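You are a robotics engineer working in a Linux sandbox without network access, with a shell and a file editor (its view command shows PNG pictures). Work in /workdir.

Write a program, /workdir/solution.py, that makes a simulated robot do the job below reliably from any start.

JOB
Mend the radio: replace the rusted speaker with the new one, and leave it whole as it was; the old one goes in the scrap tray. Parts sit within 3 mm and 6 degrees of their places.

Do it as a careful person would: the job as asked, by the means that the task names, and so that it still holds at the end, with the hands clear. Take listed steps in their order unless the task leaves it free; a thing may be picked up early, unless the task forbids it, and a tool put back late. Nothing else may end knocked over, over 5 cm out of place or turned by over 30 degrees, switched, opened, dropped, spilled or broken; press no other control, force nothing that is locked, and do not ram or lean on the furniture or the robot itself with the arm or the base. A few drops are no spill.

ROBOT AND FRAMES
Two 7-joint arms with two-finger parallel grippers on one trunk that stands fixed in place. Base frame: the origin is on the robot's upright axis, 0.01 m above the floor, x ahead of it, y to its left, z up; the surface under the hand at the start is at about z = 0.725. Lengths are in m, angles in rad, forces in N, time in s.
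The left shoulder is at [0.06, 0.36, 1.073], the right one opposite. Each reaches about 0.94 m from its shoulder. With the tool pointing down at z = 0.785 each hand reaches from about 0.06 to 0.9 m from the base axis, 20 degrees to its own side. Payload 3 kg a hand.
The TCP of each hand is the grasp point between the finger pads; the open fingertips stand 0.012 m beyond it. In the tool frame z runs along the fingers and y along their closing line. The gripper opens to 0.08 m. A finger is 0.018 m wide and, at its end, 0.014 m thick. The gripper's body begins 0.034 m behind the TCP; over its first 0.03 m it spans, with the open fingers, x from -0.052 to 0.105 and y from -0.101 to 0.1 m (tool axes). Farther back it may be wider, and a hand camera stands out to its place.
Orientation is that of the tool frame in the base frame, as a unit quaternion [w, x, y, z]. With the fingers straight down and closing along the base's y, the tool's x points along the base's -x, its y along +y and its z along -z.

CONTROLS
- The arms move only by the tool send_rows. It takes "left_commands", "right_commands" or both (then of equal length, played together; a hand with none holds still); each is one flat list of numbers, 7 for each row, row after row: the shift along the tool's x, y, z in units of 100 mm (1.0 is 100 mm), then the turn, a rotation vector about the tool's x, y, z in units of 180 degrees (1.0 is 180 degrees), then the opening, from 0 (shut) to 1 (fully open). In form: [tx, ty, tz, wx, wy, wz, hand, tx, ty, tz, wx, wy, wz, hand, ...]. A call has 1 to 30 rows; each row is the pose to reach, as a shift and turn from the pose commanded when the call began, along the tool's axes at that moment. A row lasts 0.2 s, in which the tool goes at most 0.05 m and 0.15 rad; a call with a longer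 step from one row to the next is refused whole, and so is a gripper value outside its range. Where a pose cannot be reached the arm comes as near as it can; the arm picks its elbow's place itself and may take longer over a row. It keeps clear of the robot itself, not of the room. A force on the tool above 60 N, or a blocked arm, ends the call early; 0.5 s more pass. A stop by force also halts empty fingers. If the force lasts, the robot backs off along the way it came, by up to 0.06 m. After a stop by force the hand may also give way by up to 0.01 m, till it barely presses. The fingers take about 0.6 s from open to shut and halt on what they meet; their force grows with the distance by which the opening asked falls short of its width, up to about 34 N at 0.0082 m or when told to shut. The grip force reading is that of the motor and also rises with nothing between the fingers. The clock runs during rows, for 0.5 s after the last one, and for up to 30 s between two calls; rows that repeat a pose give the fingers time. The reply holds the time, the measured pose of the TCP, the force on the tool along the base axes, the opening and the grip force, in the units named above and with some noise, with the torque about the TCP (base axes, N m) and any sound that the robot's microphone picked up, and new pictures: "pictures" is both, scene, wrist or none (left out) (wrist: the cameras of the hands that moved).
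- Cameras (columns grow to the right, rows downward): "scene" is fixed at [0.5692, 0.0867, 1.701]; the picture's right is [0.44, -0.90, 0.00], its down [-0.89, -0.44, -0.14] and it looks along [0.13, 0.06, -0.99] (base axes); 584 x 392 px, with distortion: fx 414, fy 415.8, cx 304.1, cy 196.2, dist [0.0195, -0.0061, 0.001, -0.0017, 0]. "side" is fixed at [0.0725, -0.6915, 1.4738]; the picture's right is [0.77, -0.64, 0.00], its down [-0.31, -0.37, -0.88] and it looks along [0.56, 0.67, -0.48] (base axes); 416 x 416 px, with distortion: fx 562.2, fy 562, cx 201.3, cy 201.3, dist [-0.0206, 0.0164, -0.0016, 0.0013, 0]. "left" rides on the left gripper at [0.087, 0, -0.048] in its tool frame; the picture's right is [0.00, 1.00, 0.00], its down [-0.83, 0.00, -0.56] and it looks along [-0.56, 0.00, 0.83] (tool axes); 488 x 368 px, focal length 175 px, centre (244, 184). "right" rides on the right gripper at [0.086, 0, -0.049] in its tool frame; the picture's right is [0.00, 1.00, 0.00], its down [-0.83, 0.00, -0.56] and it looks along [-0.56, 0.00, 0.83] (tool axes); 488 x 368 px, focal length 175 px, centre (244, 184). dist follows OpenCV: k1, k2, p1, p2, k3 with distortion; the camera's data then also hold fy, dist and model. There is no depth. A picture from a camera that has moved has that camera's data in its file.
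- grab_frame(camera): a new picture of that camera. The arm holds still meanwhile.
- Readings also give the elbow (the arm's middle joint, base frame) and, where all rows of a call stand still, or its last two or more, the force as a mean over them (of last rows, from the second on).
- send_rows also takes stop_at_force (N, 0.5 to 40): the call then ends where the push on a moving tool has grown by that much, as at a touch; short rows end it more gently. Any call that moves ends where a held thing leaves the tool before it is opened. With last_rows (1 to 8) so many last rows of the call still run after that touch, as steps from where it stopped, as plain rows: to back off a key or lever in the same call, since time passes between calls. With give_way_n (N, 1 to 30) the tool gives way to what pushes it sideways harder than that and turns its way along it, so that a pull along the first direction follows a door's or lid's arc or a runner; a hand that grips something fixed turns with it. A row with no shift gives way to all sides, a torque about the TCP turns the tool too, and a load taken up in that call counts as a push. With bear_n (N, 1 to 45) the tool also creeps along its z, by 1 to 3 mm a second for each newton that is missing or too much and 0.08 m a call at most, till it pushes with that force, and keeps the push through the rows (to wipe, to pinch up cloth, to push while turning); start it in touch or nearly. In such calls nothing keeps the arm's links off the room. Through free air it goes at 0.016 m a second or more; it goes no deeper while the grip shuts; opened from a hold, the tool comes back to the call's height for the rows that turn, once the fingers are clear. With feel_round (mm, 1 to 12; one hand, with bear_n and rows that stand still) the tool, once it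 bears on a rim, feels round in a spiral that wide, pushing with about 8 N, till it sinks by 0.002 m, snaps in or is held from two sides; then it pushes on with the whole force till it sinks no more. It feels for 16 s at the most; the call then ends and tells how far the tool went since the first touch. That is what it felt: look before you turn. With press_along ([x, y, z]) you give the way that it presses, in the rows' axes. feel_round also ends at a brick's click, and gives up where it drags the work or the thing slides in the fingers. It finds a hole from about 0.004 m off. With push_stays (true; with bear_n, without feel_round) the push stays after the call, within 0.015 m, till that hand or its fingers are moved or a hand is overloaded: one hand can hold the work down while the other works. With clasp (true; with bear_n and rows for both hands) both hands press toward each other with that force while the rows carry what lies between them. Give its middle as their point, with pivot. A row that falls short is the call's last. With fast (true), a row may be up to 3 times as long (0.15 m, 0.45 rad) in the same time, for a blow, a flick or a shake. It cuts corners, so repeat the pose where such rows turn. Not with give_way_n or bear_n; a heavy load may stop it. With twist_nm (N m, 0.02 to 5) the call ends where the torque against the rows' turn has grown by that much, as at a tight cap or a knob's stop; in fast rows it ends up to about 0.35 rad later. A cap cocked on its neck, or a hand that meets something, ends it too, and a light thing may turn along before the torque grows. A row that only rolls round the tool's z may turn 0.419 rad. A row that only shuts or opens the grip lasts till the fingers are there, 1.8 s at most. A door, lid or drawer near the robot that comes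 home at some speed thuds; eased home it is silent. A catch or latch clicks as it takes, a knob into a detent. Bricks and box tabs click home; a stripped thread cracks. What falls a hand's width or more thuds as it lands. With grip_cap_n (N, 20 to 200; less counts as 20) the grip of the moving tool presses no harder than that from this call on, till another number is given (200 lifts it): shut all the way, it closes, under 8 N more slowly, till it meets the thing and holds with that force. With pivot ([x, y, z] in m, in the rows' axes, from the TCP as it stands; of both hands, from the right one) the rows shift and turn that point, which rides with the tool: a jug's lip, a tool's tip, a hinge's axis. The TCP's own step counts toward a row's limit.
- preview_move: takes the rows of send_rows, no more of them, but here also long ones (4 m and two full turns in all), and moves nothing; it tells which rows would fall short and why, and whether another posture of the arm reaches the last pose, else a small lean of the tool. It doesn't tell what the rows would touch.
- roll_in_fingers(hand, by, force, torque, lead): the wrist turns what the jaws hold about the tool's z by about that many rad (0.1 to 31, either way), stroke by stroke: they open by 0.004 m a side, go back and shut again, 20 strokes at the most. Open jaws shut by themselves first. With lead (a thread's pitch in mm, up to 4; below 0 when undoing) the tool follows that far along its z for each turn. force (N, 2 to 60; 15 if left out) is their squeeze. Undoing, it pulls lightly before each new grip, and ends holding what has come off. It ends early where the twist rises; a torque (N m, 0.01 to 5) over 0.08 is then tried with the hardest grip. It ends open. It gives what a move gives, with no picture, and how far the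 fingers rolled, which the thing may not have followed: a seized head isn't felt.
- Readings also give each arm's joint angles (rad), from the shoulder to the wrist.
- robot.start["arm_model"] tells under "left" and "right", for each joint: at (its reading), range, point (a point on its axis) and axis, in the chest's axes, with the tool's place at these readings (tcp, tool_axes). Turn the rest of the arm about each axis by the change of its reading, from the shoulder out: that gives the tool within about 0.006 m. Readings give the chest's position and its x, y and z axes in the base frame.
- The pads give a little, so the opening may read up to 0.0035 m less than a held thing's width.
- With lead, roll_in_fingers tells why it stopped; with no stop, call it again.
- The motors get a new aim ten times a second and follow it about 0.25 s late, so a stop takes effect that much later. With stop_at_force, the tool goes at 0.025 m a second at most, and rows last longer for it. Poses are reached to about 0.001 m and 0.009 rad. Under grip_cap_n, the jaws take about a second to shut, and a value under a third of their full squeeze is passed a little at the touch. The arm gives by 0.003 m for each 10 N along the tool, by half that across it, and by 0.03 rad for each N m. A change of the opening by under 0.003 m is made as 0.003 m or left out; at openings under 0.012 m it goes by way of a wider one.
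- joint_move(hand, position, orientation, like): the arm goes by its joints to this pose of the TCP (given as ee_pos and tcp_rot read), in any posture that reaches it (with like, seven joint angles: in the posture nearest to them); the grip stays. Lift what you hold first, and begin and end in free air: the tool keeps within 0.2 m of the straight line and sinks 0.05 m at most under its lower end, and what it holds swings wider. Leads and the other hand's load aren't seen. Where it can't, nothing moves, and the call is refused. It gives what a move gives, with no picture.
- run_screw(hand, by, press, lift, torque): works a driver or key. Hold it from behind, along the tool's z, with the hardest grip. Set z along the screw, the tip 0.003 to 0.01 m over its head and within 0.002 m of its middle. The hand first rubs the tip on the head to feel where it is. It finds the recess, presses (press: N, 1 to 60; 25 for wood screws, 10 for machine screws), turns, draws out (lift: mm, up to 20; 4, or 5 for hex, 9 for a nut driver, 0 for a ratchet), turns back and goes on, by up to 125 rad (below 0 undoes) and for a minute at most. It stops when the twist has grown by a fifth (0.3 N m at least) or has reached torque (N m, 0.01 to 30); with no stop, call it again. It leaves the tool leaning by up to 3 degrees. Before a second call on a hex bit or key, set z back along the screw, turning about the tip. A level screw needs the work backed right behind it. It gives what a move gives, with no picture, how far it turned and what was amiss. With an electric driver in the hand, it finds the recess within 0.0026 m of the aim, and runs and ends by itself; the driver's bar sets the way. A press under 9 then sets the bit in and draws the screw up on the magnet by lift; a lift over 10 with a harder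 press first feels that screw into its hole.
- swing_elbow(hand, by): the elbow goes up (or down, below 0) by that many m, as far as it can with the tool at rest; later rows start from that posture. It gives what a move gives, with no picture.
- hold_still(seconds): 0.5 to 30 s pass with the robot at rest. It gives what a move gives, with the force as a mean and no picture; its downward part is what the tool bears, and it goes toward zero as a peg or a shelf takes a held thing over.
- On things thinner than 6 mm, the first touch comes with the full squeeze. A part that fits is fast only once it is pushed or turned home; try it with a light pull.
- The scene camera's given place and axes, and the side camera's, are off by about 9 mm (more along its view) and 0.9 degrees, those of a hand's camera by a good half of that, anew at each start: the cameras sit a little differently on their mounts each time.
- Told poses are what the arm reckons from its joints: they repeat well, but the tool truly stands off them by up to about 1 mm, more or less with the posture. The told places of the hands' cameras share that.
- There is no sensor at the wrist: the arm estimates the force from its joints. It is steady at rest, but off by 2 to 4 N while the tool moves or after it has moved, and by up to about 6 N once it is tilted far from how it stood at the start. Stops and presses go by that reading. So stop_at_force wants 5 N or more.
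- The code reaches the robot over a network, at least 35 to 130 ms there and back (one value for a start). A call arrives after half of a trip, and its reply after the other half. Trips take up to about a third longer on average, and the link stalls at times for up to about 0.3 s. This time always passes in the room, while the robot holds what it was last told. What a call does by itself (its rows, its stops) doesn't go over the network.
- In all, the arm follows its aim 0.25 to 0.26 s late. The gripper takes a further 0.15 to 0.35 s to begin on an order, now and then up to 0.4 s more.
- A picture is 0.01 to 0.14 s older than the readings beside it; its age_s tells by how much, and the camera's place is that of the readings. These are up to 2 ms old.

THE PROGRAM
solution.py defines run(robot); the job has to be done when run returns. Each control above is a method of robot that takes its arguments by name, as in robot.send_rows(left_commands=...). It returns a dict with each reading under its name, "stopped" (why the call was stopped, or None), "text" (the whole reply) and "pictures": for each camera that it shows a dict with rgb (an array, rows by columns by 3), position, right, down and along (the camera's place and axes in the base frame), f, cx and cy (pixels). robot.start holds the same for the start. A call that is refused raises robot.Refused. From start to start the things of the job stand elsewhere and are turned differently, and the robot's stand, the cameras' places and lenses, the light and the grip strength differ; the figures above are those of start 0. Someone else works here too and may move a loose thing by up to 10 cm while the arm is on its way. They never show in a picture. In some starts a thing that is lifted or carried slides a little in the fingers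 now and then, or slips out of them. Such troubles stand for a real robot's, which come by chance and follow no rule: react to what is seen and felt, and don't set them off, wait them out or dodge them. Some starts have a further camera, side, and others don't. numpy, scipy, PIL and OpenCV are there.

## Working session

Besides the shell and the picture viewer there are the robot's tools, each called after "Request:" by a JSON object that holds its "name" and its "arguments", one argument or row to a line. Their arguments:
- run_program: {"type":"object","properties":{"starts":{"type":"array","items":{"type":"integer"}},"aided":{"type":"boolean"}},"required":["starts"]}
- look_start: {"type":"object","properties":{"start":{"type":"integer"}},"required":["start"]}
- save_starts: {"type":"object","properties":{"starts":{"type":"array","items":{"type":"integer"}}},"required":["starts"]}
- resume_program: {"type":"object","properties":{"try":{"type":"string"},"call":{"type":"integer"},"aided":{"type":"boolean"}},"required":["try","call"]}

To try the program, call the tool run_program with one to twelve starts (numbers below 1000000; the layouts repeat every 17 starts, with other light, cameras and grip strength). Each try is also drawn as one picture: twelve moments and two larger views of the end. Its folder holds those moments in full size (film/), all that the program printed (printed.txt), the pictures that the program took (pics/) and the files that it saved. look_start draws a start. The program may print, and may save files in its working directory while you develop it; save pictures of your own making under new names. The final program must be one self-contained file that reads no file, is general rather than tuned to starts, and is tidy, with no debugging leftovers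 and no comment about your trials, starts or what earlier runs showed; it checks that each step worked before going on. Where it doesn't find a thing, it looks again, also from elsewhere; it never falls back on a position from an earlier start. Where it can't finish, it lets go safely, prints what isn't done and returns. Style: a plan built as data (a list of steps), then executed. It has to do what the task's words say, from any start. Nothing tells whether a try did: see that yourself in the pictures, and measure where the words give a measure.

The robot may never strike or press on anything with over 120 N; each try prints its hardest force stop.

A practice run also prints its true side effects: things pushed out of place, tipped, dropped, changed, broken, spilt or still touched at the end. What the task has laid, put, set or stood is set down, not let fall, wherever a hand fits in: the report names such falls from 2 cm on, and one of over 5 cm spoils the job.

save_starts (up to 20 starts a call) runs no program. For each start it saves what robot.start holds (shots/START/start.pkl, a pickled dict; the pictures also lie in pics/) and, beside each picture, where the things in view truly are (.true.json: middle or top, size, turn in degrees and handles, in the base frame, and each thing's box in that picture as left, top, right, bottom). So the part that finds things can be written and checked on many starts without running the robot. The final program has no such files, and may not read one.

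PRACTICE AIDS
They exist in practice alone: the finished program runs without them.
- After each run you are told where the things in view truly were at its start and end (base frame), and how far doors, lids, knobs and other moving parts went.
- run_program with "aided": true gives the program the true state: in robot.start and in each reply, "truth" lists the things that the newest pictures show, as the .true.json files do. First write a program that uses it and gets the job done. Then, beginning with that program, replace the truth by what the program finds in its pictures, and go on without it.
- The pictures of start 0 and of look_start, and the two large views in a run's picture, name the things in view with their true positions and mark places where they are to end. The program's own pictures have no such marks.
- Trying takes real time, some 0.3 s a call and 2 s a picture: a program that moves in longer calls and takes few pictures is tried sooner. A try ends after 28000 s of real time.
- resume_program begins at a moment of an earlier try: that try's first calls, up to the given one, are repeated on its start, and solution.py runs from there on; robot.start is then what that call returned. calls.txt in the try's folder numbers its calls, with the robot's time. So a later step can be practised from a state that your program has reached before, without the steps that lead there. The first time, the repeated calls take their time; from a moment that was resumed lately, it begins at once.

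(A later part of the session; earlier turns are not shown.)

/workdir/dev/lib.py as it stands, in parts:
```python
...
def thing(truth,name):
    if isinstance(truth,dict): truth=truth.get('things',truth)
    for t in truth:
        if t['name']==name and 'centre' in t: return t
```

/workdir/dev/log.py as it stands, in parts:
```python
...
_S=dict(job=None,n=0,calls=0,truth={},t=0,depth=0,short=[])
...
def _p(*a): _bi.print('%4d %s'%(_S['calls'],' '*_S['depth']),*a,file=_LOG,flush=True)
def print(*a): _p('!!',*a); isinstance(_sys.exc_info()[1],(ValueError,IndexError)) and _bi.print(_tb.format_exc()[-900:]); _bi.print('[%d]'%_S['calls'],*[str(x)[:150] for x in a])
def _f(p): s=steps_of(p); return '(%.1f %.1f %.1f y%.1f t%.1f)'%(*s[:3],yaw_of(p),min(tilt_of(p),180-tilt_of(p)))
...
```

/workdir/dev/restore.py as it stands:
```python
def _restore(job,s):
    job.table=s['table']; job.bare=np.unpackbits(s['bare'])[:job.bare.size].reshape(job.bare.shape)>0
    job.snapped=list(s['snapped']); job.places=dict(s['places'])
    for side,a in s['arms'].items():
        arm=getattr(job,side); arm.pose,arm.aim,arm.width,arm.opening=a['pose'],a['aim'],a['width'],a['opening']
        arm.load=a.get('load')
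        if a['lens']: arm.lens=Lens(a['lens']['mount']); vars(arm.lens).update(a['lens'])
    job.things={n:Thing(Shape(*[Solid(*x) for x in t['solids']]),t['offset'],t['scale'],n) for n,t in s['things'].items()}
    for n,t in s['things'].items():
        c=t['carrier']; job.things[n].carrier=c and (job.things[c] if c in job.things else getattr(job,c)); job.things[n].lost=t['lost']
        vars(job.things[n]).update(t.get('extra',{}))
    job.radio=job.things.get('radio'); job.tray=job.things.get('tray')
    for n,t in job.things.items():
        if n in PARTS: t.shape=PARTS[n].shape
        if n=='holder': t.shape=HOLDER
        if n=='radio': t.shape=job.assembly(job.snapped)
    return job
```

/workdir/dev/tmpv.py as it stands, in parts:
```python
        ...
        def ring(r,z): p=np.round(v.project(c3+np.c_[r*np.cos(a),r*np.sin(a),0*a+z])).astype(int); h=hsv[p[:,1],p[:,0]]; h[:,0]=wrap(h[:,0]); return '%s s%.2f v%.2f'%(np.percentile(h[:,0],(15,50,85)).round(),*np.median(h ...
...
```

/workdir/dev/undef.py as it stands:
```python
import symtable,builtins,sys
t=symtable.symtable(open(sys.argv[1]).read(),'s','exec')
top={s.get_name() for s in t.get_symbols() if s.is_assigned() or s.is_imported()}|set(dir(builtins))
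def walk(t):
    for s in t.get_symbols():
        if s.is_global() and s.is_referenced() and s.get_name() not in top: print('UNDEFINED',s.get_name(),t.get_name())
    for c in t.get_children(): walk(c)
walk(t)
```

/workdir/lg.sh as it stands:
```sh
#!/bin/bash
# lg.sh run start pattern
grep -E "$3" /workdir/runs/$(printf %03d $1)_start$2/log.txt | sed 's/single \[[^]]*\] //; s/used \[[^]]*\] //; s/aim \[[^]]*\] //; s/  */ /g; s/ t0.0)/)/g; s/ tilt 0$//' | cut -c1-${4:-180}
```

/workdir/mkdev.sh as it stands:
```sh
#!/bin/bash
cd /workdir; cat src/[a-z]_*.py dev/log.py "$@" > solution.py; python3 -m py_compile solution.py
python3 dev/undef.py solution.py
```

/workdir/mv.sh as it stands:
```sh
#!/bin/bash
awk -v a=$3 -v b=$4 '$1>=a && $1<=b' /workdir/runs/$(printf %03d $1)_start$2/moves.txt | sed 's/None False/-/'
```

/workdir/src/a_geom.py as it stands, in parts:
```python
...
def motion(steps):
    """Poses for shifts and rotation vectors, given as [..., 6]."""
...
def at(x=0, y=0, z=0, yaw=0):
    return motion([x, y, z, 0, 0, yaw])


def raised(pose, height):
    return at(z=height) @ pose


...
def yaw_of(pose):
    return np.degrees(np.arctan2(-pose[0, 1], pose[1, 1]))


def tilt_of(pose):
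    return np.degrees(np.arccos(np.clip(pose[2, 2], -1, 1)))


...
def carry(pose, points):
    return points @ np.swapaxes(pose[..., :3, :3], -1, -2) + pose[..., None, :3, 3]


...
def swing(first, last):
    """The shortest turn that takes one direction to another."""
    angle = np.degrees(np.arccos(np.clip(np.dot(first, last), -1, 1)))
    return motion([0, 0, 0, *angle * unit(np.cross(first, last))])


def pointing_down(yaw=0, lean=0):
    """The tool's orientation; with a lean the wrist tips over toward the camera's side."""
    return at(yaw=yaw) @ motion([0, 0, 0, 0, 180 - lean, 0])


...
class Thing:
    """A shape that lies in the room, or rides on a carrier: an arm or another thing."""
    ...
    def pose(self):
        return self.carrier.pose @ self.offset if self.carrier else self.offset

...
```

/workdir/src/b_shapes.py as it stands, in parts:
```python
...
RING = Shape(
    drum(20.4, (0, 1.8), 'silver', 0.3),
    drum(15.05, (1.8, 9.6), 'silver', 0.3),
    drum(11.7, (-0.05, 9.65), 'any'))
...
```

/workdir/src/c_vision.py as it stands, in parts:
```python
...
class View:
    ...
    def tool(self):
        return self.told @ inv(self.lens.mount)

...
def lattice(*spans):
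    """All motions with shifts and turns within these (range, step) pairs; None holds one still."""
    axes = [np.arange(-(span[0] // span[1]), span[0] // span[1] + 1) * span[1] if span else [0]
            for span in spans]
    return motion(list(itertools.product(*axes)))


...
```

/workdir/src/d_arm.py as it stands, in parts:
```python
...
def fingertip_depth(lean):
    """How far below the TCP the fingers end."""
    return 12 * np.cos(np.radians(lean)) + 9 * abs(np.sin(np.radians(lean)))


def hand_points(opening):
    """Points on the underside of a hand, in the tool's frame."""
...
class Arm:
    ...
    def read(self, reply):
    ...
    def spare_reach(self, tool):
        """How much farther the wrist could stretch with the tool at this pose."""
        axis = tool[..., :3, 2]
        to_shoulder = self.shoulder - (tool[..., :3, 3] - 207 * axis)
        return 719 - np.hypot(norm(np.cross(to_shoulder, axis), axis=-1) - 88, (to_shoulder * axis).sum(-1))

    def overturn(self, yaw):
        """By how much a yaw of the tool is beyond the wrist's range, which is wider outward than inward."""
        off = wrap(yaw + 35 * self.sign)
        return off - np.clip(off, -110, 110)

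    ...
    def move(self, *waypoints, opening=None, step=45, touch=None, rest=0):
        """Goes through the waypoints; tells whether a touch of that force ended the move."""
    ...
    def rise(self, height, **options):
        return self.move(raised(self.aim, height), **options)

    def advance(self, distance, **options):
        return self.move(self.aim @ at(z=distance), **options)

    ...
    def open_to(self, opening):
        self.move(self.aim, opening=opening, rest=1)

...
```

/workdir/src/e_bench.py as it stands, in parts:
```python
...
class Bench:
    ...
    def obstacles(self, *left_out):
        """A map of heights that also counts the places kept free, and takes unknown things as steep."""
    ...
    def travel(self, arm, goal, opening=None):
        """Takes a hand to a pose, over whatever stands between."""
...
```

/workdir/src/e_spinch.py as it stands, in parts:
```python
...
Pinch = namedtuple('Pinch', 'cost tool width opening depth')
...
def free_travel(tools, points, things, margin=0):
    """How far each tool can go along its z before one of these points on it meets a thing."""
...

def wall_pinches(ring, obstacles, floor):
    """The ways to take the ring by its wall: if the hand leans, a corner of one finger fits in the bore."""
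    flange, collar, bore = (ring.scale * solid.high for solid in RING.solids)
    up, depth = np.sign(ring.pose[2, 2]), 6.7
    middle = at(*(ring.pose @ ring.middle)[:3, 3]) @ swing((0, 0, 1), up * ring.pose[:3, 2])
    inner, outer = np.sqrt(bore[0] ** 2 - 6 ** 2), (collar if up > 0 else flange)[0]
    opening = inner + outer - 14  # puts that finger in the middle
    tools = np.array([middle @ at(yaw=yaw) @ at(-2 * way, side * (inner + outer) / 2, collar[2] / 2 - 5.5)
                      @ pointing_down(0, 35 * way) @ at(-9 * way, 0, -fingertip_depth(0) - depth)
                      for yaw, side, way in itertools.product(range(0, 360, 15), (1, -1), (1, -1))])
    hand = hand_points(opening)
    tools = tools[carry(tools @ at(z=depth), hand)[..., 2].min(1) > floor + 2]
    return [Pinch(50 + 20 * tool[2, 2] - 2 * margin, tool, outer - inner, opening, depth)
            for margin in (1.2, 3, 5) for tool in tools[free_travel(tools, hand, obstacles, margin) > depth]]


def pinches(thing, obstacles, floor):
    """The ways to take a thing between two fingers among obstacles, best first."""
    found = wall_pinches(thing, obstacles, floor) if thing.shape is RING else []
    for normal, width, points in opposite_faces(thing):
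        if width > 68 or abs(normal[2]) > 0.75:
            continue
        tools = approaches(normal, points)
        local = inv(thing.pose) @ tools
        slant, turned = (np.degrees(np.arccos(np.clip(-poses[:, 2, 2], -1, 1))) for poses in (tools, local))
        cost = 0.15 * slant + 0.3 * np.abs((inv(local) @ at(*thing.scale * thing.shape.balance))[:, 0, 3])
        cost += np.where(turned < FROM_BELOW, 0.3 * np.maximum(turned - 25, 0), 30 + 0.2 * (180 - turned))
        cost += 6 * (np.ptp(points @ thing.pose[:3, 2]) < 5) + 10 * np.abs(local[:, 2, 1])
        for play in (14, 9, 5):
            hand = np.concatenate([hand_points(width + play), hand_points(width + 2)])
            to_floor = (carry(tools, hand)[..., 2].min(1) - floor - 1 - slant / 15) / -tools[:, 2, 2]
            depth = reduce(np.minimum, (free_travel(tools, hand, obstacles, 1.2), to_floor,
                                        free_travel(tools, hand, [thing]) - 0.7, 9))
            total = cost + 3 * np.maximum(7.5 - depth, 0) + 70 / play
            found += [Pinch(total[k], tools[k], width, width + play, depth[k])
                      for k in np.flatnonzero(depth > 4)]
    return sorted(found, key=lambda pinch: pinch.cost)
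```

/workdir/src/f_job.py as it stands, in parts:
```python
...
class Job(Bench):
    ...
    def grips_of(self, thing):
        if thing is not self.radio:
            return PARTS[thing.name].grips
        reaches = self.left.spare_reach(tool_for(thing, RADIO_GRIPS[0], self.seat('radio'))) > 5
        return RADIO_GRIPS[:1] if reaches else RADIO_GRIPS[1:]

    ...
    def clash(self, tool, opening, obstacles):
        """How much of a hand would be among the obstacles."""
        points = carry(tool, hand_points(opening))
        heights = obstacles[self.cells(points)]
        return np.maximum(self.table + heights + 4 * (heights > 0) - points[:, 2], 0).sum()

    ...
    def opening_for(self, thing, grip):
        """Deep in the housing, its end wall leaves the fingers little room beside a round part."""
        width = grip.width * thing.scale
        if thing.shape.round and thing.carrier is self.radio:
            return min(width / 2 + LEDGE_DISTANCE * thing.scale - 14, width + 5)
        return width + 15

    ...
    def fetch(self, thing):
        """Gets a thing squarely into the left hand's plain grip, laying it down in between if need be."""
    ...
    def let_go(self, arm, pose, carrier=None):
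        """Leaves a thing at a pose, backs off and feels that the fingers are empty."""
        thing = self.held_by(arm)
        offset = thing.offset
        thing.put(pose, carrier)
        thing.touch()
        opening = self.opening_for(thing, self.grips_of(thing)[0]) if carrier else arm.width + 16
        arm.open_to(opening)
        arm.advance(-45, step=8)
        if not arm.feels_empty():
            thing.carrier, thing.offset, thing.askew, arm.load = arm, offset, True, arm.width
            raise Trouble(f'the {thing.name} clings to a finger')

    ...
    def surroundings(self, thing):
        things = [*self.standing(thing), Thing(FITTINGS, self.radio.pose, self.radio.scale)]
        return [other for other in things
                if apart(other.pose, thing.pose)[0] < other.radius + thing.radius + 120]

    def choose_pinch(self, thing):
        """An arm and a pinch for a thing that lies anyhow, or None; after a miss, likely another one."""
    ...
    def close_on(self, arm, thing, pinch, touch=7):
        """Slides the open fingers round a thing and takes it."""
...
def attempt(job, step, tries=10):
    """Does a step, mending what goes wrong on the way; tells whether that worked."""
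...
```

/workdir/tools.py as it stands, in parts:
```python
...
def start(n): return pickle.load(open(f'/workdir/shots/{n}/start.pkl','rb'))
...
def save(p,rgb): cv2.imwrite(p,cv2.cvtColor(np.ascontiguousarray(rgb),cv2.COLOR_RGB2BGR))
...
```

```bash
cd /workdir && cat > dev/w1.py <<'EOF'
import sys,pickle,glob
exec(''.join(open(f).read() for f in sorted(glob.glob('src/[a-z]_*.py'))))
exec(open('dev/restore.py').read())
class R: start=pickle.load(open(sorted(glob.glob('shots/*/start.pkl'))[0],'rb'))
def load(run,v): return _restore(Job(R),pickle.load(open('runs/%s/v%03d.pkl'%(run,v),'rb'))['state'])
if __name__=='__main__':
  for v in map(int,sys.argv[2:]):
    job=load(sys.argv[1],v); ring=job.things['ring']; sur=job.surroundings(ring)
    print(v,'tilt %.0f'%tilt_of(ring.pose),(inv(job.radio.pose)@ring.pose)[:3,2:].round(2).T.tolist())
    print('  none',len(wall_pinches(ring,[],job.table))//3,'nofloor',len(wall_pinches(ring,sur,0)),[(o.name,len(wall_pinches(ring,[o],job.table))) for o in sur])
    W=wall_pinches(ring,sur,job.table); unknown=job.obstacles(*job.things.values())
    print('  all',len(W),[(round(p.cost),round(yaw_of(p.tool)),round(180-tilt_of(p.tool)),[(a.side[0],round(a.overturn(yaw_of(p.tool))),round(a.spare_reach(p.tool))) for a in (job.left,job.right)],round(job.clash(p.tool,p.opening,unknown))) for p in W][:8])
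    print('  chosen',job.choose_pinch(ring) is not None)
EOF
python3 dev/w1.py 104_start3036 5 8 11 14
```

```text
5 tilt 20 [[0.02, 0.34, 0.94], [-1.41, -2.23, 8.02]]
  none 51 nofloor 0 [('radio', 0), ('holder', 123), ('clip', 148), ('battery', 153), ('can', 153), ('old speaker', 137), ('new speaker', 153), ('', 129)]
  all 0 []
  chosen False
8 tilt 13 [[0.08, 0.2, 0.98], [-4.2, -2.82, 5.88]]
  none 71 nofloor 0 [('radio', 0), ('holder', 184), ('clip', 212), ('battery', 213), ('can', 213), ('old speaker', 138), ('new speaker', 213), ('', 81)]
  all 0 []
  chosen False
11 tilt 7 [[-0.01, 0.13, 0.99], [-4.18, -2.91, 4.66]]
  none 73 nofloor 0 [('radio', 0), ('holder', 198), ('clip', 219), ('battery', 219), ('can', 219), ('old speaker', 106), ('new speaker', 219), ('', 59)]
  all 0 []
  chosen False
14 tilt 0 [[-0.0, 0.0, 1.0], [-4.69, -1.82, 4.2]]
  none 96 nofloor 0 [('radio', 1), ('holder', 246), ('clip', 288), ('battery', 288), ('can', 265), ('old speaker', 124), ('new speaker', 266), ('', 9)]
  all 0 []
  chosen False
```

```bash
cd /workdir && python3 - <<'EOF'
p='src/e_spinch.py'
s=open(p).read()
a=s.index('def wall_pinches'); b=s.index('def pinches(')
s=s[:a]+'''def wall_pinches(ring, obstacles, floor):
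    """The ways to take the ring by its wall: if the hand leans, a corner of one finger fits in the bore."""
    flange, collar, bore = (ring.scale * solid.high for solid in RING.solids)
    up, chord = np.sign(ring.pose[2, 2]), 12  # how much of that finger's width goes in
    top = at(*(ring.pose @ ring.middle)[:3, 3]) @ swing((0, 0, 1), up * ring.pose[:3, 2]) @ at(z=collar[2] / 2)
    inner, outer = np.sqrt(bore[0] ** 2 - chord ** 2 / 4), (collar if up > 0 else flange)[0]
    opening, found = inner + outer - 14, []
    hand = hand_points(opening)
    for side, way, lean, roll in itertools.product((1, -1), (1, -1), (25, 35), (0, 8, -8, 16, -16)):
        corner = motion([-way * chord / 2, side * (inner + outer) / 2, 0, roll, 0, 0])
        tools = (top @ lattice(None, None, None, None, None, (180, 10)) @ corner
                 @ pointing_down(0, way * lean) @ at(-9 * way, 0, -fingertip_depth(0)))
        deepest = chord * np.sin(np.radians(lean))
        tools = tools[carry(tools @ at(z=deepest), hand)[..., 2].min(1) > floor + 2]
        for margin in (1.2, 3):
            depth = np.minimum(free_travel(tools, hand, obstacles, margin), deepest)
            total = 85 + 20 * tools[:, 2, 2] + 0.5 * abs(roll) - 5 * depth - 3 * margin
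            found += [Pinch(total[k], tools[k], outer - inner, opening, depth[k])
                      for k in np.flatnonzero(depth > 4)]
    return found


'''+s[b:]
open(p,'w').write(s)
EOF
cat > dev/w2.py <<'EOF'
import time
__name__='x'; exec(open('dev/w1.py').read())
for v in map(int,sys.argv[2:]):
    job=load(sys.argv[1],v); ring=job.things['ring']; sur=job.surroundings(ring)
    t=time.time(); W=sorted(wall_pinches(ring,sur,job.table),key=lambda p:p.cost); t=time.time()-t
    print(v,'tilt %.0f'%tilt_of(ring.pose),len(W),'%.1fs'%t)
    for p in W[:4]: print('    cost %.0f yaw %.0f slant %.0f depth %.1f roll %.0f'%(p.cost,yaw_of(p.tool),180-tilt_of(p.tool),p.depth,np.degrees(np.arcsin(p.tool[:3,1]@ring.pose[:3,2]))),(inv(job.radio.pose)@p.tool@at(z=12))[:3,3].round())
    c=job.choose_pinch(ring); print('  chosen',c and (c[0].side,round(c[1].cost)))
EOF
python3 dev/w2.py 104_start3036 5 8 11 14
```

```text
5 tilt 20 78 0.2s
    cost 33 yaw 160 slant 32 depth 6.1 roll -8 [-6. -8. 25.]
    cost 33 yaw -20 slant 32 depth 6.1 roll 8 [-6. -8. 25.]
    cost 33 yaw -150 slant 25 depth 6.9 roll -8 [ 7. -7. 24.]
    cost 33 yaw 30 slant 25 depth 6.9 roll 8 [ 7. -7. 24.]
  chosen ('left', 33)
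8 tilt 13 10 0.2s
    cost 34 yaw -139 slant 24 depth 5.7 roll -0 [ 6. -8. 21.]
    cost 34 yaw 41 slant 24 depth 5.7 roll 0 [ 6. -8. 21.]
    cost 37 yaw -139 slant 15 depth 5.1 roll -0 [ 6. -7. 19.]
    cost 37 yaw 41 slant 15 depth 5.1 roll 0 [ 6. -7. 19.]
  chosen ('left', 34)
11 tilt 7 10 0.3s
    cost 39 yaw -130 slant 20 depth 4.7 roll -0 [ 6. -7. 18.]
    cost 39 yaw 50 slant 20 depth 4.7 roll 0 [ 6. -7. 18.]
    cost 41 yaw -89 slant 19 depth 5.1 roll 8 [ 7.  1. 17.]
    cost 41 yaw 91 slant 19 depth 5.1 roll -8 [ 7.  1. 17.]
  chosen ('left', 39)
14 tilt 0 10 0.3s
    cost 39 yaw -10 slant 35 depth 5.1 roll 0 [-4. 10. 18.]
    cost 40 yaw -20 slant 25 depth 4.6 roll 0 [-3. 10. 17.]
    cost 40 yaw -10 slant 25 depth 4.6 roll 0 [-5. 10. 17.]
    cost 40 yaw -180 slant 25 depth 4.6 roll -0 [-3. 10. 17.]
  chosen ('left', 40)
```

```bash
cd /workdir && cat > dev/mkdrop.sh <<'EOF'
#!/bin/bash
# mkdrop.sh RUNDIR CALL name count seed [ylow yhigh]: lets a small part fall in the open housing again and again
cd /workdir
python3 - "$@" <<'PY' > tmp/res.py
import sys,base64,zlib
d,c,name,n,seed=sys.argv[1:6]; lo,hi=(sys.argv[6:8] or (-36,5))
b=base64.b64encode(zlib.compress(open('runs/%s/s%03d.pkl'%(d,int(c)),'rb').read())).decode()
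print(open('dev/restore.py').read())
print('''
_print=print
def print(*a): (_p('!!',*a) if str(a[0]).startswith(('still','lower_into','DRAG','HANDOVER','drop')) else _print(*a))
def _run(robot):
    import base64,zlib
    job=_restore(Job(robot),_pk.loads(zlib.decompress(base64.b64decode(%r))))
    rng=np.random.default_rng(%s); thing=job.things[%r]
    for k in range(%s):
        todo=[1]
        def drop(job):
            job.fetch(thing); arm=thing.carrier
            if todo:
                todo.pop(); x,y,z=rng.uniform(-7,7),rng.uniform(%s,%s),rng.uniform(25,55)
                goal=job.radio.pose@at(x,y,z)@inv(thing.offset)
                job.travel(arm,raised(goal,56-z)); arm.move(goal,step=6,touch=9); _p('INJECT',round(x),round(y),round(z))
                load=arm.load; arm.open_to(arm.width+12); arm.rise(12); arm.opening=0; arm.load=load; arm.move(arm.aim,rest=2)
        job.misses.clear(); t=_S['t']
        ok=attempt(job,(drop,),4); _print(k,ok,round(_S['t']-t),dict(job.misses))
        if not ok: break
'''%(b,seed,name,n,lo,hi))
PY
./mkdev.sh tmp/res.py
EOF
chmod +x dev/mkdrop.sh; dev/mkdrop.sh 102_start3036 211 ring 10 1
```

```text
(no output)
```

Request:
{"name": "resume_program", "arguments": {
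  "try": "102_start3036",
  "call": 211,
  "aided": true
}}

```text
start 3036: the program ran to its end; ended at 701 s after 176 calls; force stops 0; side effects: mend case was pushed out of place; mend retainer is still touched; picture: runs/105_start3036/film.png
truly, at the start (base frame, m): new speaker middle [0.637, 0.04, 0.731], turned -89.0 degrees; radio chassis middle [0.79, 0.221, 0.772], turned -93.0 degrees; flat battery pack middle [0.789, 0.198, 0.774], turned -93.0 degrees; belt clip middle [0.792, 0.254, 0.788], turned -93.0 degrees; scrap tray top [0.701, 0.445, 0.729], turned -93.0 degrees; scrap tray middle [0.701, 0.445, 0.737], turned -93.0 degrees; radio housing middle [0.791, 0.271, 0.761], turned -93.0 degrees; log book middle [0.592, -0.26, 0.735], turned -89.0 degrees
truly, at the end (base frame, m): new speaker middle [0.58, 0.065, 0.731], turned -89.0 degrees; speaker retainer middle [0.654, 0.691, 0.767], turned 107.0 degrees; circuit board middle [0.7, 0.592, 0.73], turned -93.0 degrees; shield can middle [0.572, -0.006, 0.731], turned -93.0 degrees; radio chassis middle [0.614, 0.585, 0.735], turned -93.0 degrees; flat battery pack middle [0.636, -0.055, 0.733], turned -93.0 degrees; belt clip middle [0.587, 0.224, 0.731], turned -92.0 degrees; rusted speaker middle [0.659, 0.102, 0.734], turned -93.0 degrees; scrap tray top [0.701, 0.445, 0.729], turned -93.0 degrees; scrap tray middle [0.701, 0.445, 0.737], turned -93.0 degrees; yellow t-shirt middle [0.775, -0.398, 0.73], its own corners (two of the hem, then the upper outer ends) [[0.999, -0.13, 0.727], [0.975, -0.627, 0.727], [0.633, -0.759, 0.728], [0.936, -0.108, 0.728]], the middle of its top edge [0.904, -0.492, 0.731], 61% lying open; log book middle [0.592, -0.26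, 0.735], turned -89.0 degrees; torch middle [0.773, -0.749, 0.774], turned -93.0 degrees; earpiece case middle [0.853, -0.743, 0.737], turned -93.0 degrees
[51] 0 True 443 {('pinch', 'ring'): 1}
[93] 1 True 87 {('pinch', 'ring'): 1}
[135] 2 True 85 {('pinch', 'ring'): 1}
[176] 3 False 86 {('pinch', 'ring'): 1}
calls 176 pics 32 sim 701 real 262
```

```bash
cd /workdir && ./lg.sh 105 3036 'INJECT|lie|PINCH|pinched|LAID|!!' 150; ./mv.sh 105 3036 160 176 | cut -c1-140
```

```text
 11 INJECT 0 3 29
 14 !! drop: the load slipped in the left hand
 25 lie v5 ring True c0.81 e0.95 g0.13 tilt 0 at [ 1. 3. 11.] alt c0.54 t180 TRUE d[-0. 0.2 -0.4] yaw+0.0 tilt 2
 26 PINCH left ring cost 32 (654.5 141.9 756.0 y-0.0 t35.8) w4.9 o9.4 d6.4
 29 pinched w3.4 [-0.79 -0.32 6.28]
 43 lie v9 ring True c1.13 e0.98 g0.30 tilt 0 at [-70. 191. 3.] alt c0.82 t180 TRUE d[ 0.2 -0.2 -0.8] yaw+0.0
 51 !! 0 True 443 {('pinch', 'ring'): 1}
 53 INJECT 6 -23 38
 56 !! drop: the load slipped in the left hand
 67 lie v14 ring True c0.77 e0.93 g0.13 tilt 20 at [-1. -1. 12.] alt c0.30 t180 TRUE d[ 0. -0.1 -0.8] yaw+0.0 tilt 19
 68 PINCH left ring cost 33 (662.4 122.5 761.4 y30.1 t26.2) w4.9 o9.4 d5.8
 71 pinched w2.5 [0.28 0.01 5.23]
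 85 lie v18 ring True c1.13 e0.97 g0.32 tilt 0 at [-69. 274. 3.] alt c0.83 t180 TRUE d[-0.6 -0.3 -0.6] yaw+0.0
 93 !! 1 True 87 {('pinch', 'ring'): 1}
 95 INJECT 5 -19 41
 98 !! drop: the load slipped in the left hand
 109 lie v23 ring True c0.66 e0.94 g0.06 tilt 10 at [ 7. -2. 9.] alt c0.24 t180 TRUE d[-0.9 -0. -0.4] yaw+0.0 tilt 8
 110 PINCH left ring cost 37 (658.2 129.0 755.0 y-90.4 t17.1) w4.9 o9.4 d5.1
 113 pinched w3.1 [ 0.26 -0.25 4.64]
 127 lie v27 ring True c1.14 e0.98 g0.31 tilt 0 at [-72. 202. 3.] alt c0.82 t180 TRUE d[ 0.2 -0.8 -1. ] yaw+0.0
 135 !! 2 True 85 {('pinch', 'ring'): 1}
 137 INJECT -7 -5 41
 140 !! drop: the load slipped in the left hand
 151 lie v32 ring True c0.77 e0.93 g0.13 tilt 21 at [-6. -4. 13.] alt c0.39 t180 TRUE d[-0.3 -1.2 -0.3] yaw+0.0 tilt 21
 152 PINCH left ring cost 28 (665.2 127.9 759.7 y-99.3 t14.8) w4.9 o9.4 d6.9
 155 pinched w3.6 [-0.07 -0.16 6.68]
 162 !! drop: the ring clings to a finger
 169 !! drop: the ring clings to a finger
 176 !! drop: the ring clings to a finger
 176 !! 3 False 86 {('pinch', 'ring'): 1}
160 left open_to 2 - aim (632.1 707.1 743.8 y-12.0 t34.8) pose (632.4 707.1 743.9 y-12.0 t34.8) F -3 -1 1.0 w 19.6 j -0.3 1.2 -0.3
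161 left advance 6 - aim (657.1 701.8 780.8 y-12.0 t34.8) pose (656.8 701.7 780.8 y-12.0 t34.8) F -1 0 -2.0 w 19.6 j -0.3 1.2 -0.3
162 left open_to 2 - aim (657.1 701.7 780.8 y-12.0 t34.8) pose (657.1 701.7 781.0 y-12.0 t34.8) F -1 1 -1.7 w 3.4 j -0.3 1.2 -0.3
163 right open_to 2 - aim (619.5 -480.3 946.6 y45.0 t0.1) pose (619.6 -480.3 946.6 y45.0 t0.2) F -0 -0 -1.9 w 0.0 j -0.1 0.2 -0.1
164 right open_to 2 - aim (619.5 -480.3 946.6 y45.0 t0.1) pose (619.5 -480.3 946.6 y45.0 t0.2) F -0 -0 -1.8 w 63.3 j -0.1 0.2 -0.1
165 left travel 5 - aim (632.2 706.9 760.4 y-12.0 t34.8) pose (632.4 706.5 760.1 y-12.0 t34.8) F -1 -2 -1.0 w 3.4 j -0.3 1.2 -0.3
166 left rise 8 7 True aim (632.2 706.9 744.0 y-12.0 t34.8) pose (632.3 707.4 744.0 y-12.0 t34.9) F -2 -0 -0.3 w 3.4 j -0.3 1.2 -0.3
167 left open_to 2 - aim (632.3 707.1 744.1 y-12.0 t34.8) pose (632.4 707.4 744.3 y-12.0 t34.9) F -2 0 0.8 w 19.3 j -0.3 1.2 -0.3
168 left advance 6 - aim (657.5 701.7 780.8 y-12.0 t34.8) pose (657.7 701.6 780.3 y-11.9 t34.7) F -3 -1 -2.7 w 19.3 j -0.3 1.3 -0.3
169 left open_to 2 - aim (657.5 701.7 780.7 y-11.9 t34.8) pose (657.5 701.6 780.5 y-11.9 t34.7) F -3 -1 -2.6 w 3.4 j -0.3 1.2 -0.3
170 right open_to 2 - aim (619.6 -480.3 946.6 y45.0 t0.1) pose (619.6 -480.3 946.6 y45.0 t0.2) F -0 -1 -1.8 w 0.0 j -0.1 0.2 -0.1
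171 right open_to 2 - aim (619.6 -480.3 946.6 y45.0 t0.2) pose (619.6 -480.2 946.6 y45.0 t0.2) F -0 -1 -1.6 w 63.3 j -0.1 0.2 -0.1
172 left travel 5 - aim (632.1 707.0 760.6 y-12.0 t34.8) pose (632.0 706.6 760.9 y-11.9 t34.7) F -2 -1 -0.9 w 3.4 j -0.3 1.2 -0.3
173 left rise 8 7 True aim (632.1 707.0 744.3 y-12.0 t34.8) pose (632.5 707.9 744.3 y-11.8 t34.7) F -2 1 -1.4 w 3.4 j -0.3 1.2 -0.3
174 left open_to 2 - aim (632.2 707.2 744.4 y-11.9 t34.8) pose (632.6 707.9 744.7 y-11.8 t34.7) F -2 1 -0.6 w 19.3 j -0.3 1.2 -0.3
175 left advance 6 - aim (657.3 701.9 781.4 y-11.9 t34.8) pose (657.1 701.8 781.4 y-11.9 t34.7) F -3 -0 -2.1 w 19.3 j -0.3 1.2 -0.3
176 left open_to 2 - aim (657.3 701.9 781.3 y-12.0 t34.8) pose (657.3 701.9 781.2 y-12.0 t34.8) F -3 0 -2.0 w 3.1 j -0.3 1.2 -0.3
```

```bash
cd /workdir && cat > tmp/body.py <<'EOF'
def _run(robot):
    job=Job(robot); arm=job.left
    g=lambda: robot.grab_frame(camera='left')
    arm.opening=0; g(); arm.open_to(9.4); g(); arm.open_to(20); g(); arm.open_to(50); g()
EOF
./mkdev.sh tmp/body.py
```

```text
(no output)
```

Request:
{"name": "resume_program", "arguments": {
  "try": "105_start3036",
  "call": 373,
  "aided": true
}}

```text
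start 3036: the program ran to its end; ended at 682 s after 7 calls; force stops 0; side effects: mend case was pushed out of place; picture: runs/106_start3036/film.png
truly, at the start (base frame, m): new speaker middle [0.637, 0.04, 0.731], turned -89.0 degrees; radio chassis middle [0.79, 0.221, 0.772], turned -93.0 degrees; flat battery pack middle [0.789, 0.198, 0.774], turned -93.0 degrees; belt clip middle [0.792, 0.254, 0.788], turned -93.0 degrees; scrap tray top [0.701, 0.445, 0.729], turned -93.0 degrees; scrap tray middle [0.701, 0.445, 0.737], turned -93.0 degrees; radio housing middle [0.791, 0.271, 0.761], turned -93.0 degrees; log book middle [0.592, -0.26, 0.735], turned -89.0 degrees
truly, at the end (base frame, m): new speaker middle [0.58, 0.065, 0.731], turned -89.0 degrees; speaker retainer middle [0.675, 0.128, 0.735], turned -44.0 degrees; circuit board middle [0.7, 0.592, 0.73], turned -93.0 degrees; shield can middle [0.572, -0.006, 0.731], turned -93.0 degrees; radio chassis middle [0.614, 0.585, 0.735], turned -93.0 degrees; flat battery pack middle [0.636, -0.055, 0.733], turned -93.0 degrees; belt clip middle [0.587, 0.224, 0.731], turned -92.0 degrees; rusted speaker middle [0.666, 0.1, 0.734], turned -90.0 degrees; scrap tray top [0.701, 0.445, 0.729], turned -93.0 degrees; scrap tray middle [0.701, 0.445, 0.737], turned -93.0 degrees; yellow t-shirt middle [0.775, -0.398, 0.73], its own corners (two of the hem, then the upper outer ends) [[0.999, -0.13, 0.727], [0.975, -0.627, 0.727], [0.633, -0.759, 0.728], [0.936, -0.108, 0.728]], the middle of its top edge [0.904, -0.492, 0.731], 61% lying open; log book middle [0.592, -0.26, 0.735], turned -89.0 degrees; torch middle [0.773, -0.749, 0.774], turned -93.0 degrees; earpiece case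 middle [0.853, -0.743, 0.737], turned -93.0 degrees
calls 7 pics 0 sim 682 real 3
```

```bash
cd /workdir && python3 - <<'EOF'
p='src/f_job.py'
s=open(p).read()
s=s.replace('''        opening = self.opening_for(thing, self.grips_of(thing)[0]) if carrier else arm.width + 16
        arm.open_to(opening)
''','''        finger_in_bore = thing.shape is RING and abs(offset[1, 3]) > 8
        play = 6 if finger_in_bore else 16
        arm.open_to(self.opening_for(thing, self.grips_of(thing)[0]) if carrier else arm.width + play)
''')
open(p,'w').write(s)
EOF
dev/mkdrop.sh 102_start3036 211 ring 14 2
```

```text
(no output)
```

Request:
{"name": "resume_program", "arguments": {
  "try": "102_start3036",
  "call": 211,
  "aided": true
}}

```text
start 3036: the program ran to its end; ended at 608 s after 136 calls; force stops 0; side effects: mend case was pushed out of place; mend retainer is still touched; picture: runs/107_start3036/film.png
truly, at the start (base frame, m): new speaker middle [0.637, 0.04, 0.731], turned -89.0 degrees; radio chassis middle [0.79, 0.221, 0.772], turned -93.0 degrees; flat battery pack middle [0.789, 0.198, 0.774], turned -93.0 degrees; belt clip middle [0.792, 0.254, 0.788], turned -93.0 degrees; scrap tray top [0.701, 0.445, 0.729], turned -93.0 degrees; scrap tray middle [0.701, 0.445, 0.737], turned -93.0 degrees; radio housing middle [0.791, 0.271, 0.761], turned -93.0 degrees; log book middle [0.592, -0.26, 0.735], turned -89.0 degrees
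truly, at the end (base frame, m): new speaker middle [0.58, 0.065, 0.731], turned -89.0 degrees; speaker retainer middle [0.613, 0.316, 0.769], turned 149.0 degrees; circuit board middle [0.7, 0.592, 0.73], turned -93.0 degrees; shield can middle [0.572, -0.006, 0.731], turned -93.0 degrees; radio chassis middle [0.614, 0.585, 0.735], turned -93.0 degrees; flat battery pack middle [0.636, -0.055, 0.733], turned -93.0 degrees; belt clip middle [0.587, 0.224, 0.731], turned -92.0 degrees; rusted speaker middle [0.655, 0.098, 0.734], turned -92.0 degrees; scrap tray top [0.701, 0.445, 0.729], turned -93.0 degrees; scrap tray middle [0.701, 0.445, 0.737], turned -93.0 degrees; radio housing middle [0.66, 0.178, 0.753], turned -94.0 degrees; yellow t-shirt middle [0.775, -0.398, 0.73], its own corners (two of the hem, then the upper outer ends) [[0.999, -0.13, 0.727], [0.975, -0.627, 0.727], [0.633, -0.759, 0.728], [0.936, -0.108, 0.728]], the middle of its top edge [0.904, -0.492, 0.731], 61% lying open; log book middle [0.592, -0.26, 0.735], turned -89.0 degrees; torch middle [0.773, -0.749, 0.774], turned -93.0 degrees; radio service leaflet middle [1.013, 0.22, 0.866], turned -81.0 degrees; earpiece case middle [0.853, -0.743, 0.737], turned -93.0 degrees
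[54] 0 True 442 {('pinch', 'ring'): 1}
[96] 1 True 87 {('pinch', 'ring'): 1}
[136] 2 False 79 {('pinch', 'ring'): 1}
calls 136 pics 23 sim 608 real 208
```

```bash
cd /workdir && ./lg.sh 107 3036 'INJECT|lie|PINCH|pinched|LAID|!!|let_go' 130 | tail -14; ./mv.sh 107 3036 113 123 | cut -c1-130; ls runs/107_start3036/film; python3 - <<'EOF'
import pickle,glob
for f in sorted(glob.glob('/workdir/runs/107_start3036/v*.pkl'))[-2:]:
    t=pickle.load(open(f,'rb'))['truth']; print([v for k,v in t.items() if 'retainer' in k])
EOF
```

```text
 88 lie v18 ring True c1.15 e0.99 g0.32 tilt 0 at [-76. 202. 3.] alt c0.84 t180 TRUE d[-0.7 -0. -0.8] yaw+0.0
 96 !! 1 True 87 {('pinch', 'ring'): 1}
 98 INJECT -4 -34 33
 101 !! drop: the load slipped in the left hand
 112 lie v23 ring True c0.95 e0.96 g0.22 tilt 23 at [ -5. -35. 17.] alt c0.67 t159 TRUE d[-0.3 -0.5 -0.1] yaw+0.0 tilt 22
 113 PINCH left ring cost 27 (649.5 101.1 766.1 y0.1 t21.4) w4.9 o9.4 d6.8
 116 pinched w3.1 [-0.12 0.27 6.15]
 119 let_go ring (595.2 335.2 725.9 y-2.8) held at [ 0.12 0.01 0.49 0.21 -0.27 0.27] push -0.8
 122 !! drop: the ring clings to a finger
 126 let_go ring (596.3 336.1 725.9 y-2.8) held at [-0.01 0. 0.57 -0.02 0.02 -0.04] push -0.4
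 129 !! drop: the ring clings to a finger
 133 let_go ring (596.3 336.2 725.9 y-2.8) held at [ 0. 0.04 0.95 0.08 -0.03 -0.07] push -0.2
 136 !! drop: the ring clings to a finger
 136 !! 2 False 79 {('pinch', 'ring'): 1}
113 left travel 11 - aim (668.0 93.3 817.5 y0.1 t21.4) pose (668.0 93.3 817.9 y0.0 t21.5) F -2 0 -2.0 w 10.1 j 0.3 0.9 0.1
114 left close_on 11 9 False aim (650.6 100.6 769.1 y0.1 t21.4) pose (650.8 100.5 769.4 y0.0 t21.5) F -1 -1 -1.4 w 10.1 j 0.3 0.9 
115 left advance 4 7 False aim (647.3 102.0 760.0 y0.1 t21.5) pose (647.5 102.2 760.2 y0.0 t21.5) F -2 -2 -0.3 w 10.1 j 0.3 0.9 0.
116 left open_to 2 - aim (647.4 102.1 760.1 y0.1 t21.5) pose (647.5 102.2 760.4 y0.1 t21.5) F -2 -2 0.5 w 3.1 j 0.3 0.9 0.1
117 left rise 10 - aim (647.4 102.1 802.6 y0.1 t21.5) pose (647.5 102.2 802.3 y0.0 t21.5) F -2 -1 -1.5 w 3.1 j 0.3 0.9 0.1
118 left travel 19 - aim (608.0 340.9 760.8 y-58.8 t36.0) pose (607.3 340.7 760.9 y-58.6 t36.0) F -0 -1 0.9 w 2.8 j 0.1 0.8 0.1
119 left rise 8 7 True aim (608.0 340.9 745.3 y-58.8 t36.0) pose (607.5 340.2 745.3 y-58.6 t36.0) F -1 -0 -0.8 w 2.8 j 0.1 0.8 0.1
120 left open_to 2 - aim (607.8 340.7 745.3 y-58.7 t36.0) pose (607.5 340.3 745.3 y-58.6 t36.0) F -1 -0 -0.7 w 7.8 j 0.1 0.8 0.1
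121 left advance 6 - aim (625.4 321.0 781.6 y-58.7 t36.0) pose (624.9 320.8 781.3 y-58.6 t35.9) F -2 -0 -1.1 w 7.8 j 0.1 0.8 0.1
122 left open_to 2 - aim (625.2 321.0 781.5 y-58.7 t36.0) pose (624.8 320.8 781.4 y-58.6 t35.9) F -2 0 -1.1 w 3.1 j 0.1 0.8 0.1
123 right open_to 2 - aim (619.5 -480.4 946.5 y45.0 t0.1) pose (619.5 -480.5 946.5 y45.0 t0.2) F 0 -2 -0.5 w 0.0 j -0.1 0.2 -0.1
00_347s.png
01_366s.png
02_386s.png
03_407s.png
04_433s.png
05_457s.png
06_481s.png
07_509s.png
08_536s.png
09_566s.png
10_597s.png
11_608s.png
[{'name': 'speaker retainer', 'centre': [0.65, 0.094, 0.743], 'size': [0.038, 0.038, 0.009], 'yaw': -157.0, 'tilt': 22, 'foot_top_z': [0.729, 0.756]}]
[{'name': 'speaker retainer', 'centre': [0.65, 0.094, 0.743], 'size': [0.038, 0.038, 0.009], 'yaw': -157.0, 'tilt': 22, 'foot_top_z': [0.729, 0.756]}]
```

```bash
cd /workdir && head -3 runs/107_start3036/calls.txt; tail -17 runs/107_start3036/calls.txt | head -4; tail -1 runs/107_start3036/calls.txt; cat > tmp/body.py <<'EOF'
def _run(robot):
    job=Job(robot); arm=job.left
    def g():
        robot.grab_frame(camera='left'); print(_f(arm.pose),arm.width,[(v['centre'],v.get('tilt')) for k,v in _S['truth'].items() if 'retainer' in k])
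    g(); arm.open_to(20); g(); arm.open_to(50); g()
EOF
./mkdev.sh tmp/body.py
```

```text
1 3.2 s send_rows
2 3.2 s grab_frame
3 3.6 s grab_frame
331 582.3 s send_rows
332 584.0 s send_rows
333 585.4 s send_rows
334 587.2 s send_rows
347 608.2 s send_rows
```

Request:
{"name": "resume_program", "arguments": {
  "try": "107_start3036",
  "call": 332,
  "aided": true
}}

```text
start 3036: the program ran to its end; ended at 587 s after 5 calls; force stops 0; side effects: mend case was pushed out of place; mend retainer is still touched; picture: runs/108_start3036/film.png
truly, at the start (base frame, m): new speaker middle [0.637, 0.04, 0.731], turned -89.0 degrees; radio chassis middle [0.79, 0.221, 0.772], turned -93.0 degrees; flat battery pack middle [0.789, 0.198, 0.774], turned -93.0 degrees; belt clip middle [0.792, 0.254, 0.788], turned -93.0 degrees; scrap tray top [0.701, 0.445, 0.729], turned -93.0 degrees; scrap tray middle [0.701, 0.445, 0.737], turned -93.0 degrees; radio housing middle [0.791, 0.271, 0.761], turned -93.0 degrees; log book middle [0.592, -0.26, 0.735], turned -89.0 degrees
truly, at the end (base frame, m): new speaker middle [0.58, 0.065, 0.731], turned -89.0 degrees; speaker retainer middle [0.593, 0.303, 0.771], turned 148.0 degrees; circuit board middle [0.7, 0.592, 0.73], turned -93.0 degrees; shield can middle [0.572, -0.006, 0.731], turned -93.0 degrees; radio chassis middle [0.614, 0.585, 0.735], turned -93.0 degrees; flat battery pack middle [0.636, -0.055, 0.733], turned -93.0 degrees; belt clip middle [0.587, 0.224, 0.731], turned -92.0 degrees; rusted speaker middle [0.655, 0.098, 0.734], turned -92.0 degrees; scrap tray top [0.701, 0.445, 0.729], turned -93.0 degrees; scrap tray middle [0.701, 0.445, 0.737], turned -93.0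 degrees; radio housing middle [0.66, 0.178, 0.753], turned -94.0 degrees; yellow t-shirt middle [0.775, -0.398, 0.73], its own corners (two of the hem, then the upper outer ends) [[0.999, -0.13, 0.727], [0.975, -0.627, 0.727], [0.633, -0.759, 0.728], [0.936, -0.108, 0.728]], the middle of its top edge [0.904, -0.492, 0.731], 61% lying open; log book middle [0.592, -0.26, 0.735], turned -89.0 degrees; torch middle [0.773, -0.749, 0.774], turned -93.0 degrees; radio service leaflet middle [1.013, 0.22, 0.866], turned -81.0 degrees; earpiece case middle [0.853, -0.743, 0.737], turned -93.0 degrees
[1] (625.1 320.7 781.3 y-58.6 t35.9) 7.8 [([0.61, 0.314, 0.769], 7)]
[3] (625.4 320.8 781.6 y-58.6 t35.9) 19.900000000000002 [([0.606, 0.311, 0.77], 7)]
[5] (625.4 320.8 781.6 y-58.6 t35.9) 49.8 [([0.593, 0.303, 0.771], 7)]
calls 5 pics 0 sim 587 real 4
```

```bash
cd /workdir && python3 - <<'EOF'
import glob
from PIL import Image
fs=sorted(glob.glob('runs/108_start3036/pics/*left.png'))[-3:]
W=Image.new('RGB',(1200,400))
for i,f in enumerate(fs): W.paste(Image.open(f).crop((164,180,324,340)).resize((400,400),Image.LANCZOS),(400*i,0))
W.save('tmp/a.png'); print(fs)
EOF
```

```text
['runs/108_start3036/pics/382_left.png', 'runs/108_start3036/pics/384_left.png', 'runs/108_start3036/pics/386_left.png']
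```

View /workdir/tmp/a.png

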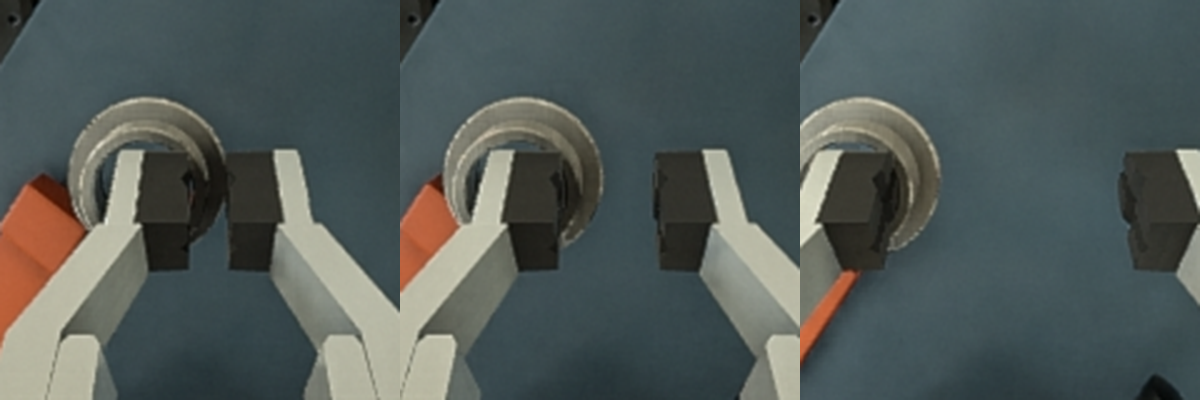

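```bash
cd /workdir && cat > tmp/body.py <<'EOF'
def _run(robot):
    job=Job(robot); arm=job.left
    def g(tag):
        robot.grab_frame(camera='left'); t=[(v['centre'],v.get('tilt')) for k,v in _S['truth'].items() if 'retainer' in k]
        print(tag,t); return t[0][0][2]<0.74
    def down():
        arm.advance(38,step=8); arm.rise(-5,step=3,touch=7)
    def a(): r=arm.rise(-6,step=2,touch=7); print('touch',r,_f(arm.pose))
    def b(): arm.rise(-6,step=2,touch=7); arm.open_to(12); arm.open_to(8)
    def c():
        p=arm.aim; arm.move(*[p@at(z=12)@motion([0,0,0,r,0,0])@at(z=-12) for r in (10,-10,0)],step=2)
    for tag,f in (('press',a),('press+open',b),('roll',c)):
        down(); f(); arm.advance(-45,step=8)
        if g(tag): break
EOF
./mkdev.sh tmp/body.py
```

```text
(no output)
```

Request:
{"name": "resume_program", "arguments": {
  "try": "107_start3036",
  "call": 332,
  "aided": true
}}

```text
start 3036: the program ran to its end; ended at 604 s after 17 calls; force stops 0; side effects: mend case was pushed out of place; picture: runs/109_start3036/film.png
truly, at the start (base frame, m): new speaker middle [0.637, 0.04, 0.731], turned -89.0 degrees; radio chassis middle [0.79, 0.221, 0.772], turned -93.0 degrees; flat battery pack middle [0.789, 0.198, 0.774], turned -93.0 degrees; belt clip middle [0.792, 0.254, 0.788], turned -93.0 degrees; scrap tray top [0.701, 0.445, 0.729], turned -93.0 degrees; scrap tray middle [0.701, 0.445, 0.737], turned -93.0 degrees; radio housing middle [0.791, 0.271, 0.761], turned -93.0 degrees; log book middle [0.592, -0.26, 0.735], turned -89.0 degrees
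truly, at the end (base frame, m): new speaker middle [0.58, 0.065, 0.731], turned -89.0 degrees; speaker retainer middle [0.604, 0.325, 0.73], turned 154.0 degrees; circuit board middle [0.7, 0.592, 0.73], turned -93.0 degrees; shield can middle [0.572, -0.006, 0.731], turned -93.0 degrees; radio chassis middle [0.614, 0.585, 0.735], turned -93.0 degrees; flat battery pack middle [0.636, -0.055, 0.733], turned -93.0 degrees; belt clip middle [0.587, 0.224, 0.731], turned -92.0 degrees; rusted speaker middle [0.655, 0.098, 0.734], turned -92.0 degrees; scrap tray top [0.701, 0.445, 0.729], turned -93.0 degrees; radio housing middle [0.66, 0.178, 0.753], turned -94.0 degrees; scrap tray middle [0.701, 0.445, 0.737], turned -93.0 degrees; yellow t-shirt middle [0.775, -0.398, 0.73], its own corners (two of the hem, then the upper outer ends) [[0.999, -0.13, 0.727], [0.975, -0.627, 0.727], [0.633, -0.759, 0.728], [0.936, -0.108, 0.728]], the middle of its top edge [0.904, -0.492, 0.731], 61% lying open; log book middle [0.592, -0.26, 0.735], turned -89.0 degrees; torch middle [0.773, -0.749, 0.774], turned -93.0 degrees; radio service leaflet middle [1.013, 0.22, 0.866], turned -81.0 degrees; earpiece case middle [0.853, -0.743, 0.737], turned -93.0 degrees
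[3] touch True (610.8 337.5 744.2 y-58.6 t36.0)
[5] press [([0.614, 0.311, 0.766], 0)]
[12] press+open [([0.618, 0.308, 0.765], 6)]
[17] roll [([0.604, 0.325, 0.73], 0)]
calls 17 pics 0 sim 604 real 18
```

```bash
cd /workdir && cat > tmp/body.py <<'EOF'
def _run(robot):
    job=Job(robot); arm=job.left; rng=np.random.default_rng(1); T=725.9
    def g():
        robot.grab_frame(camera='left'); return 1000*np.array([v['centre'] for k,v in _S['truth'].items() if 'retainer' in k][0])
    def rock(side,angles):
        p=arm.aim; return arm.move(*[p@at(z=12)@motion([0,0,0,r*side,0,0])@at(z=-12) for r in angles],step=2,touch=15)
    out=[]
    for k in range(24):
        c=g(); ring=Thing(RING,at(*c[:2],T),0.943,'ring')
        W=[p for p in wall_pinches(ring,[],T+0) if abs(yaw_of(p.tool))<20 and p.tool[0,2]<0]
        p=W[rng.integers(len(W))]
        arm.move(p.tool@at(z=-30),opening=p.opening); job.close_on(arm,ring,p); arm.rise(12,step=5)
        side=np.sign(ring.offset[1,3]); arm.rise(-20,step=3,touch=7); w=arm.width
        arm.open_to(w+6); log='%d s%.0f w%.1f '%(k,180-tilt_of(p.tool),w); low=arm.aim
        for name,angles in (('plain',None),('+',(10,0)),('-',(-10,0)),('+-',(10,-10,0)),('big',(16,-16,0))):
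            if angles: arm.move(low,step=8); log+='T'*rock(side,angles)
            arm.advance(-25,step=8)
            if g()[2]<T+9: log+=name; break
        else: out.append(log+'STUCK'); break
        out.append(log)
    _bi.print('; '.join(out))
EOF
./mkdev.sh tmp/body.py
```

```text
(no output)
```

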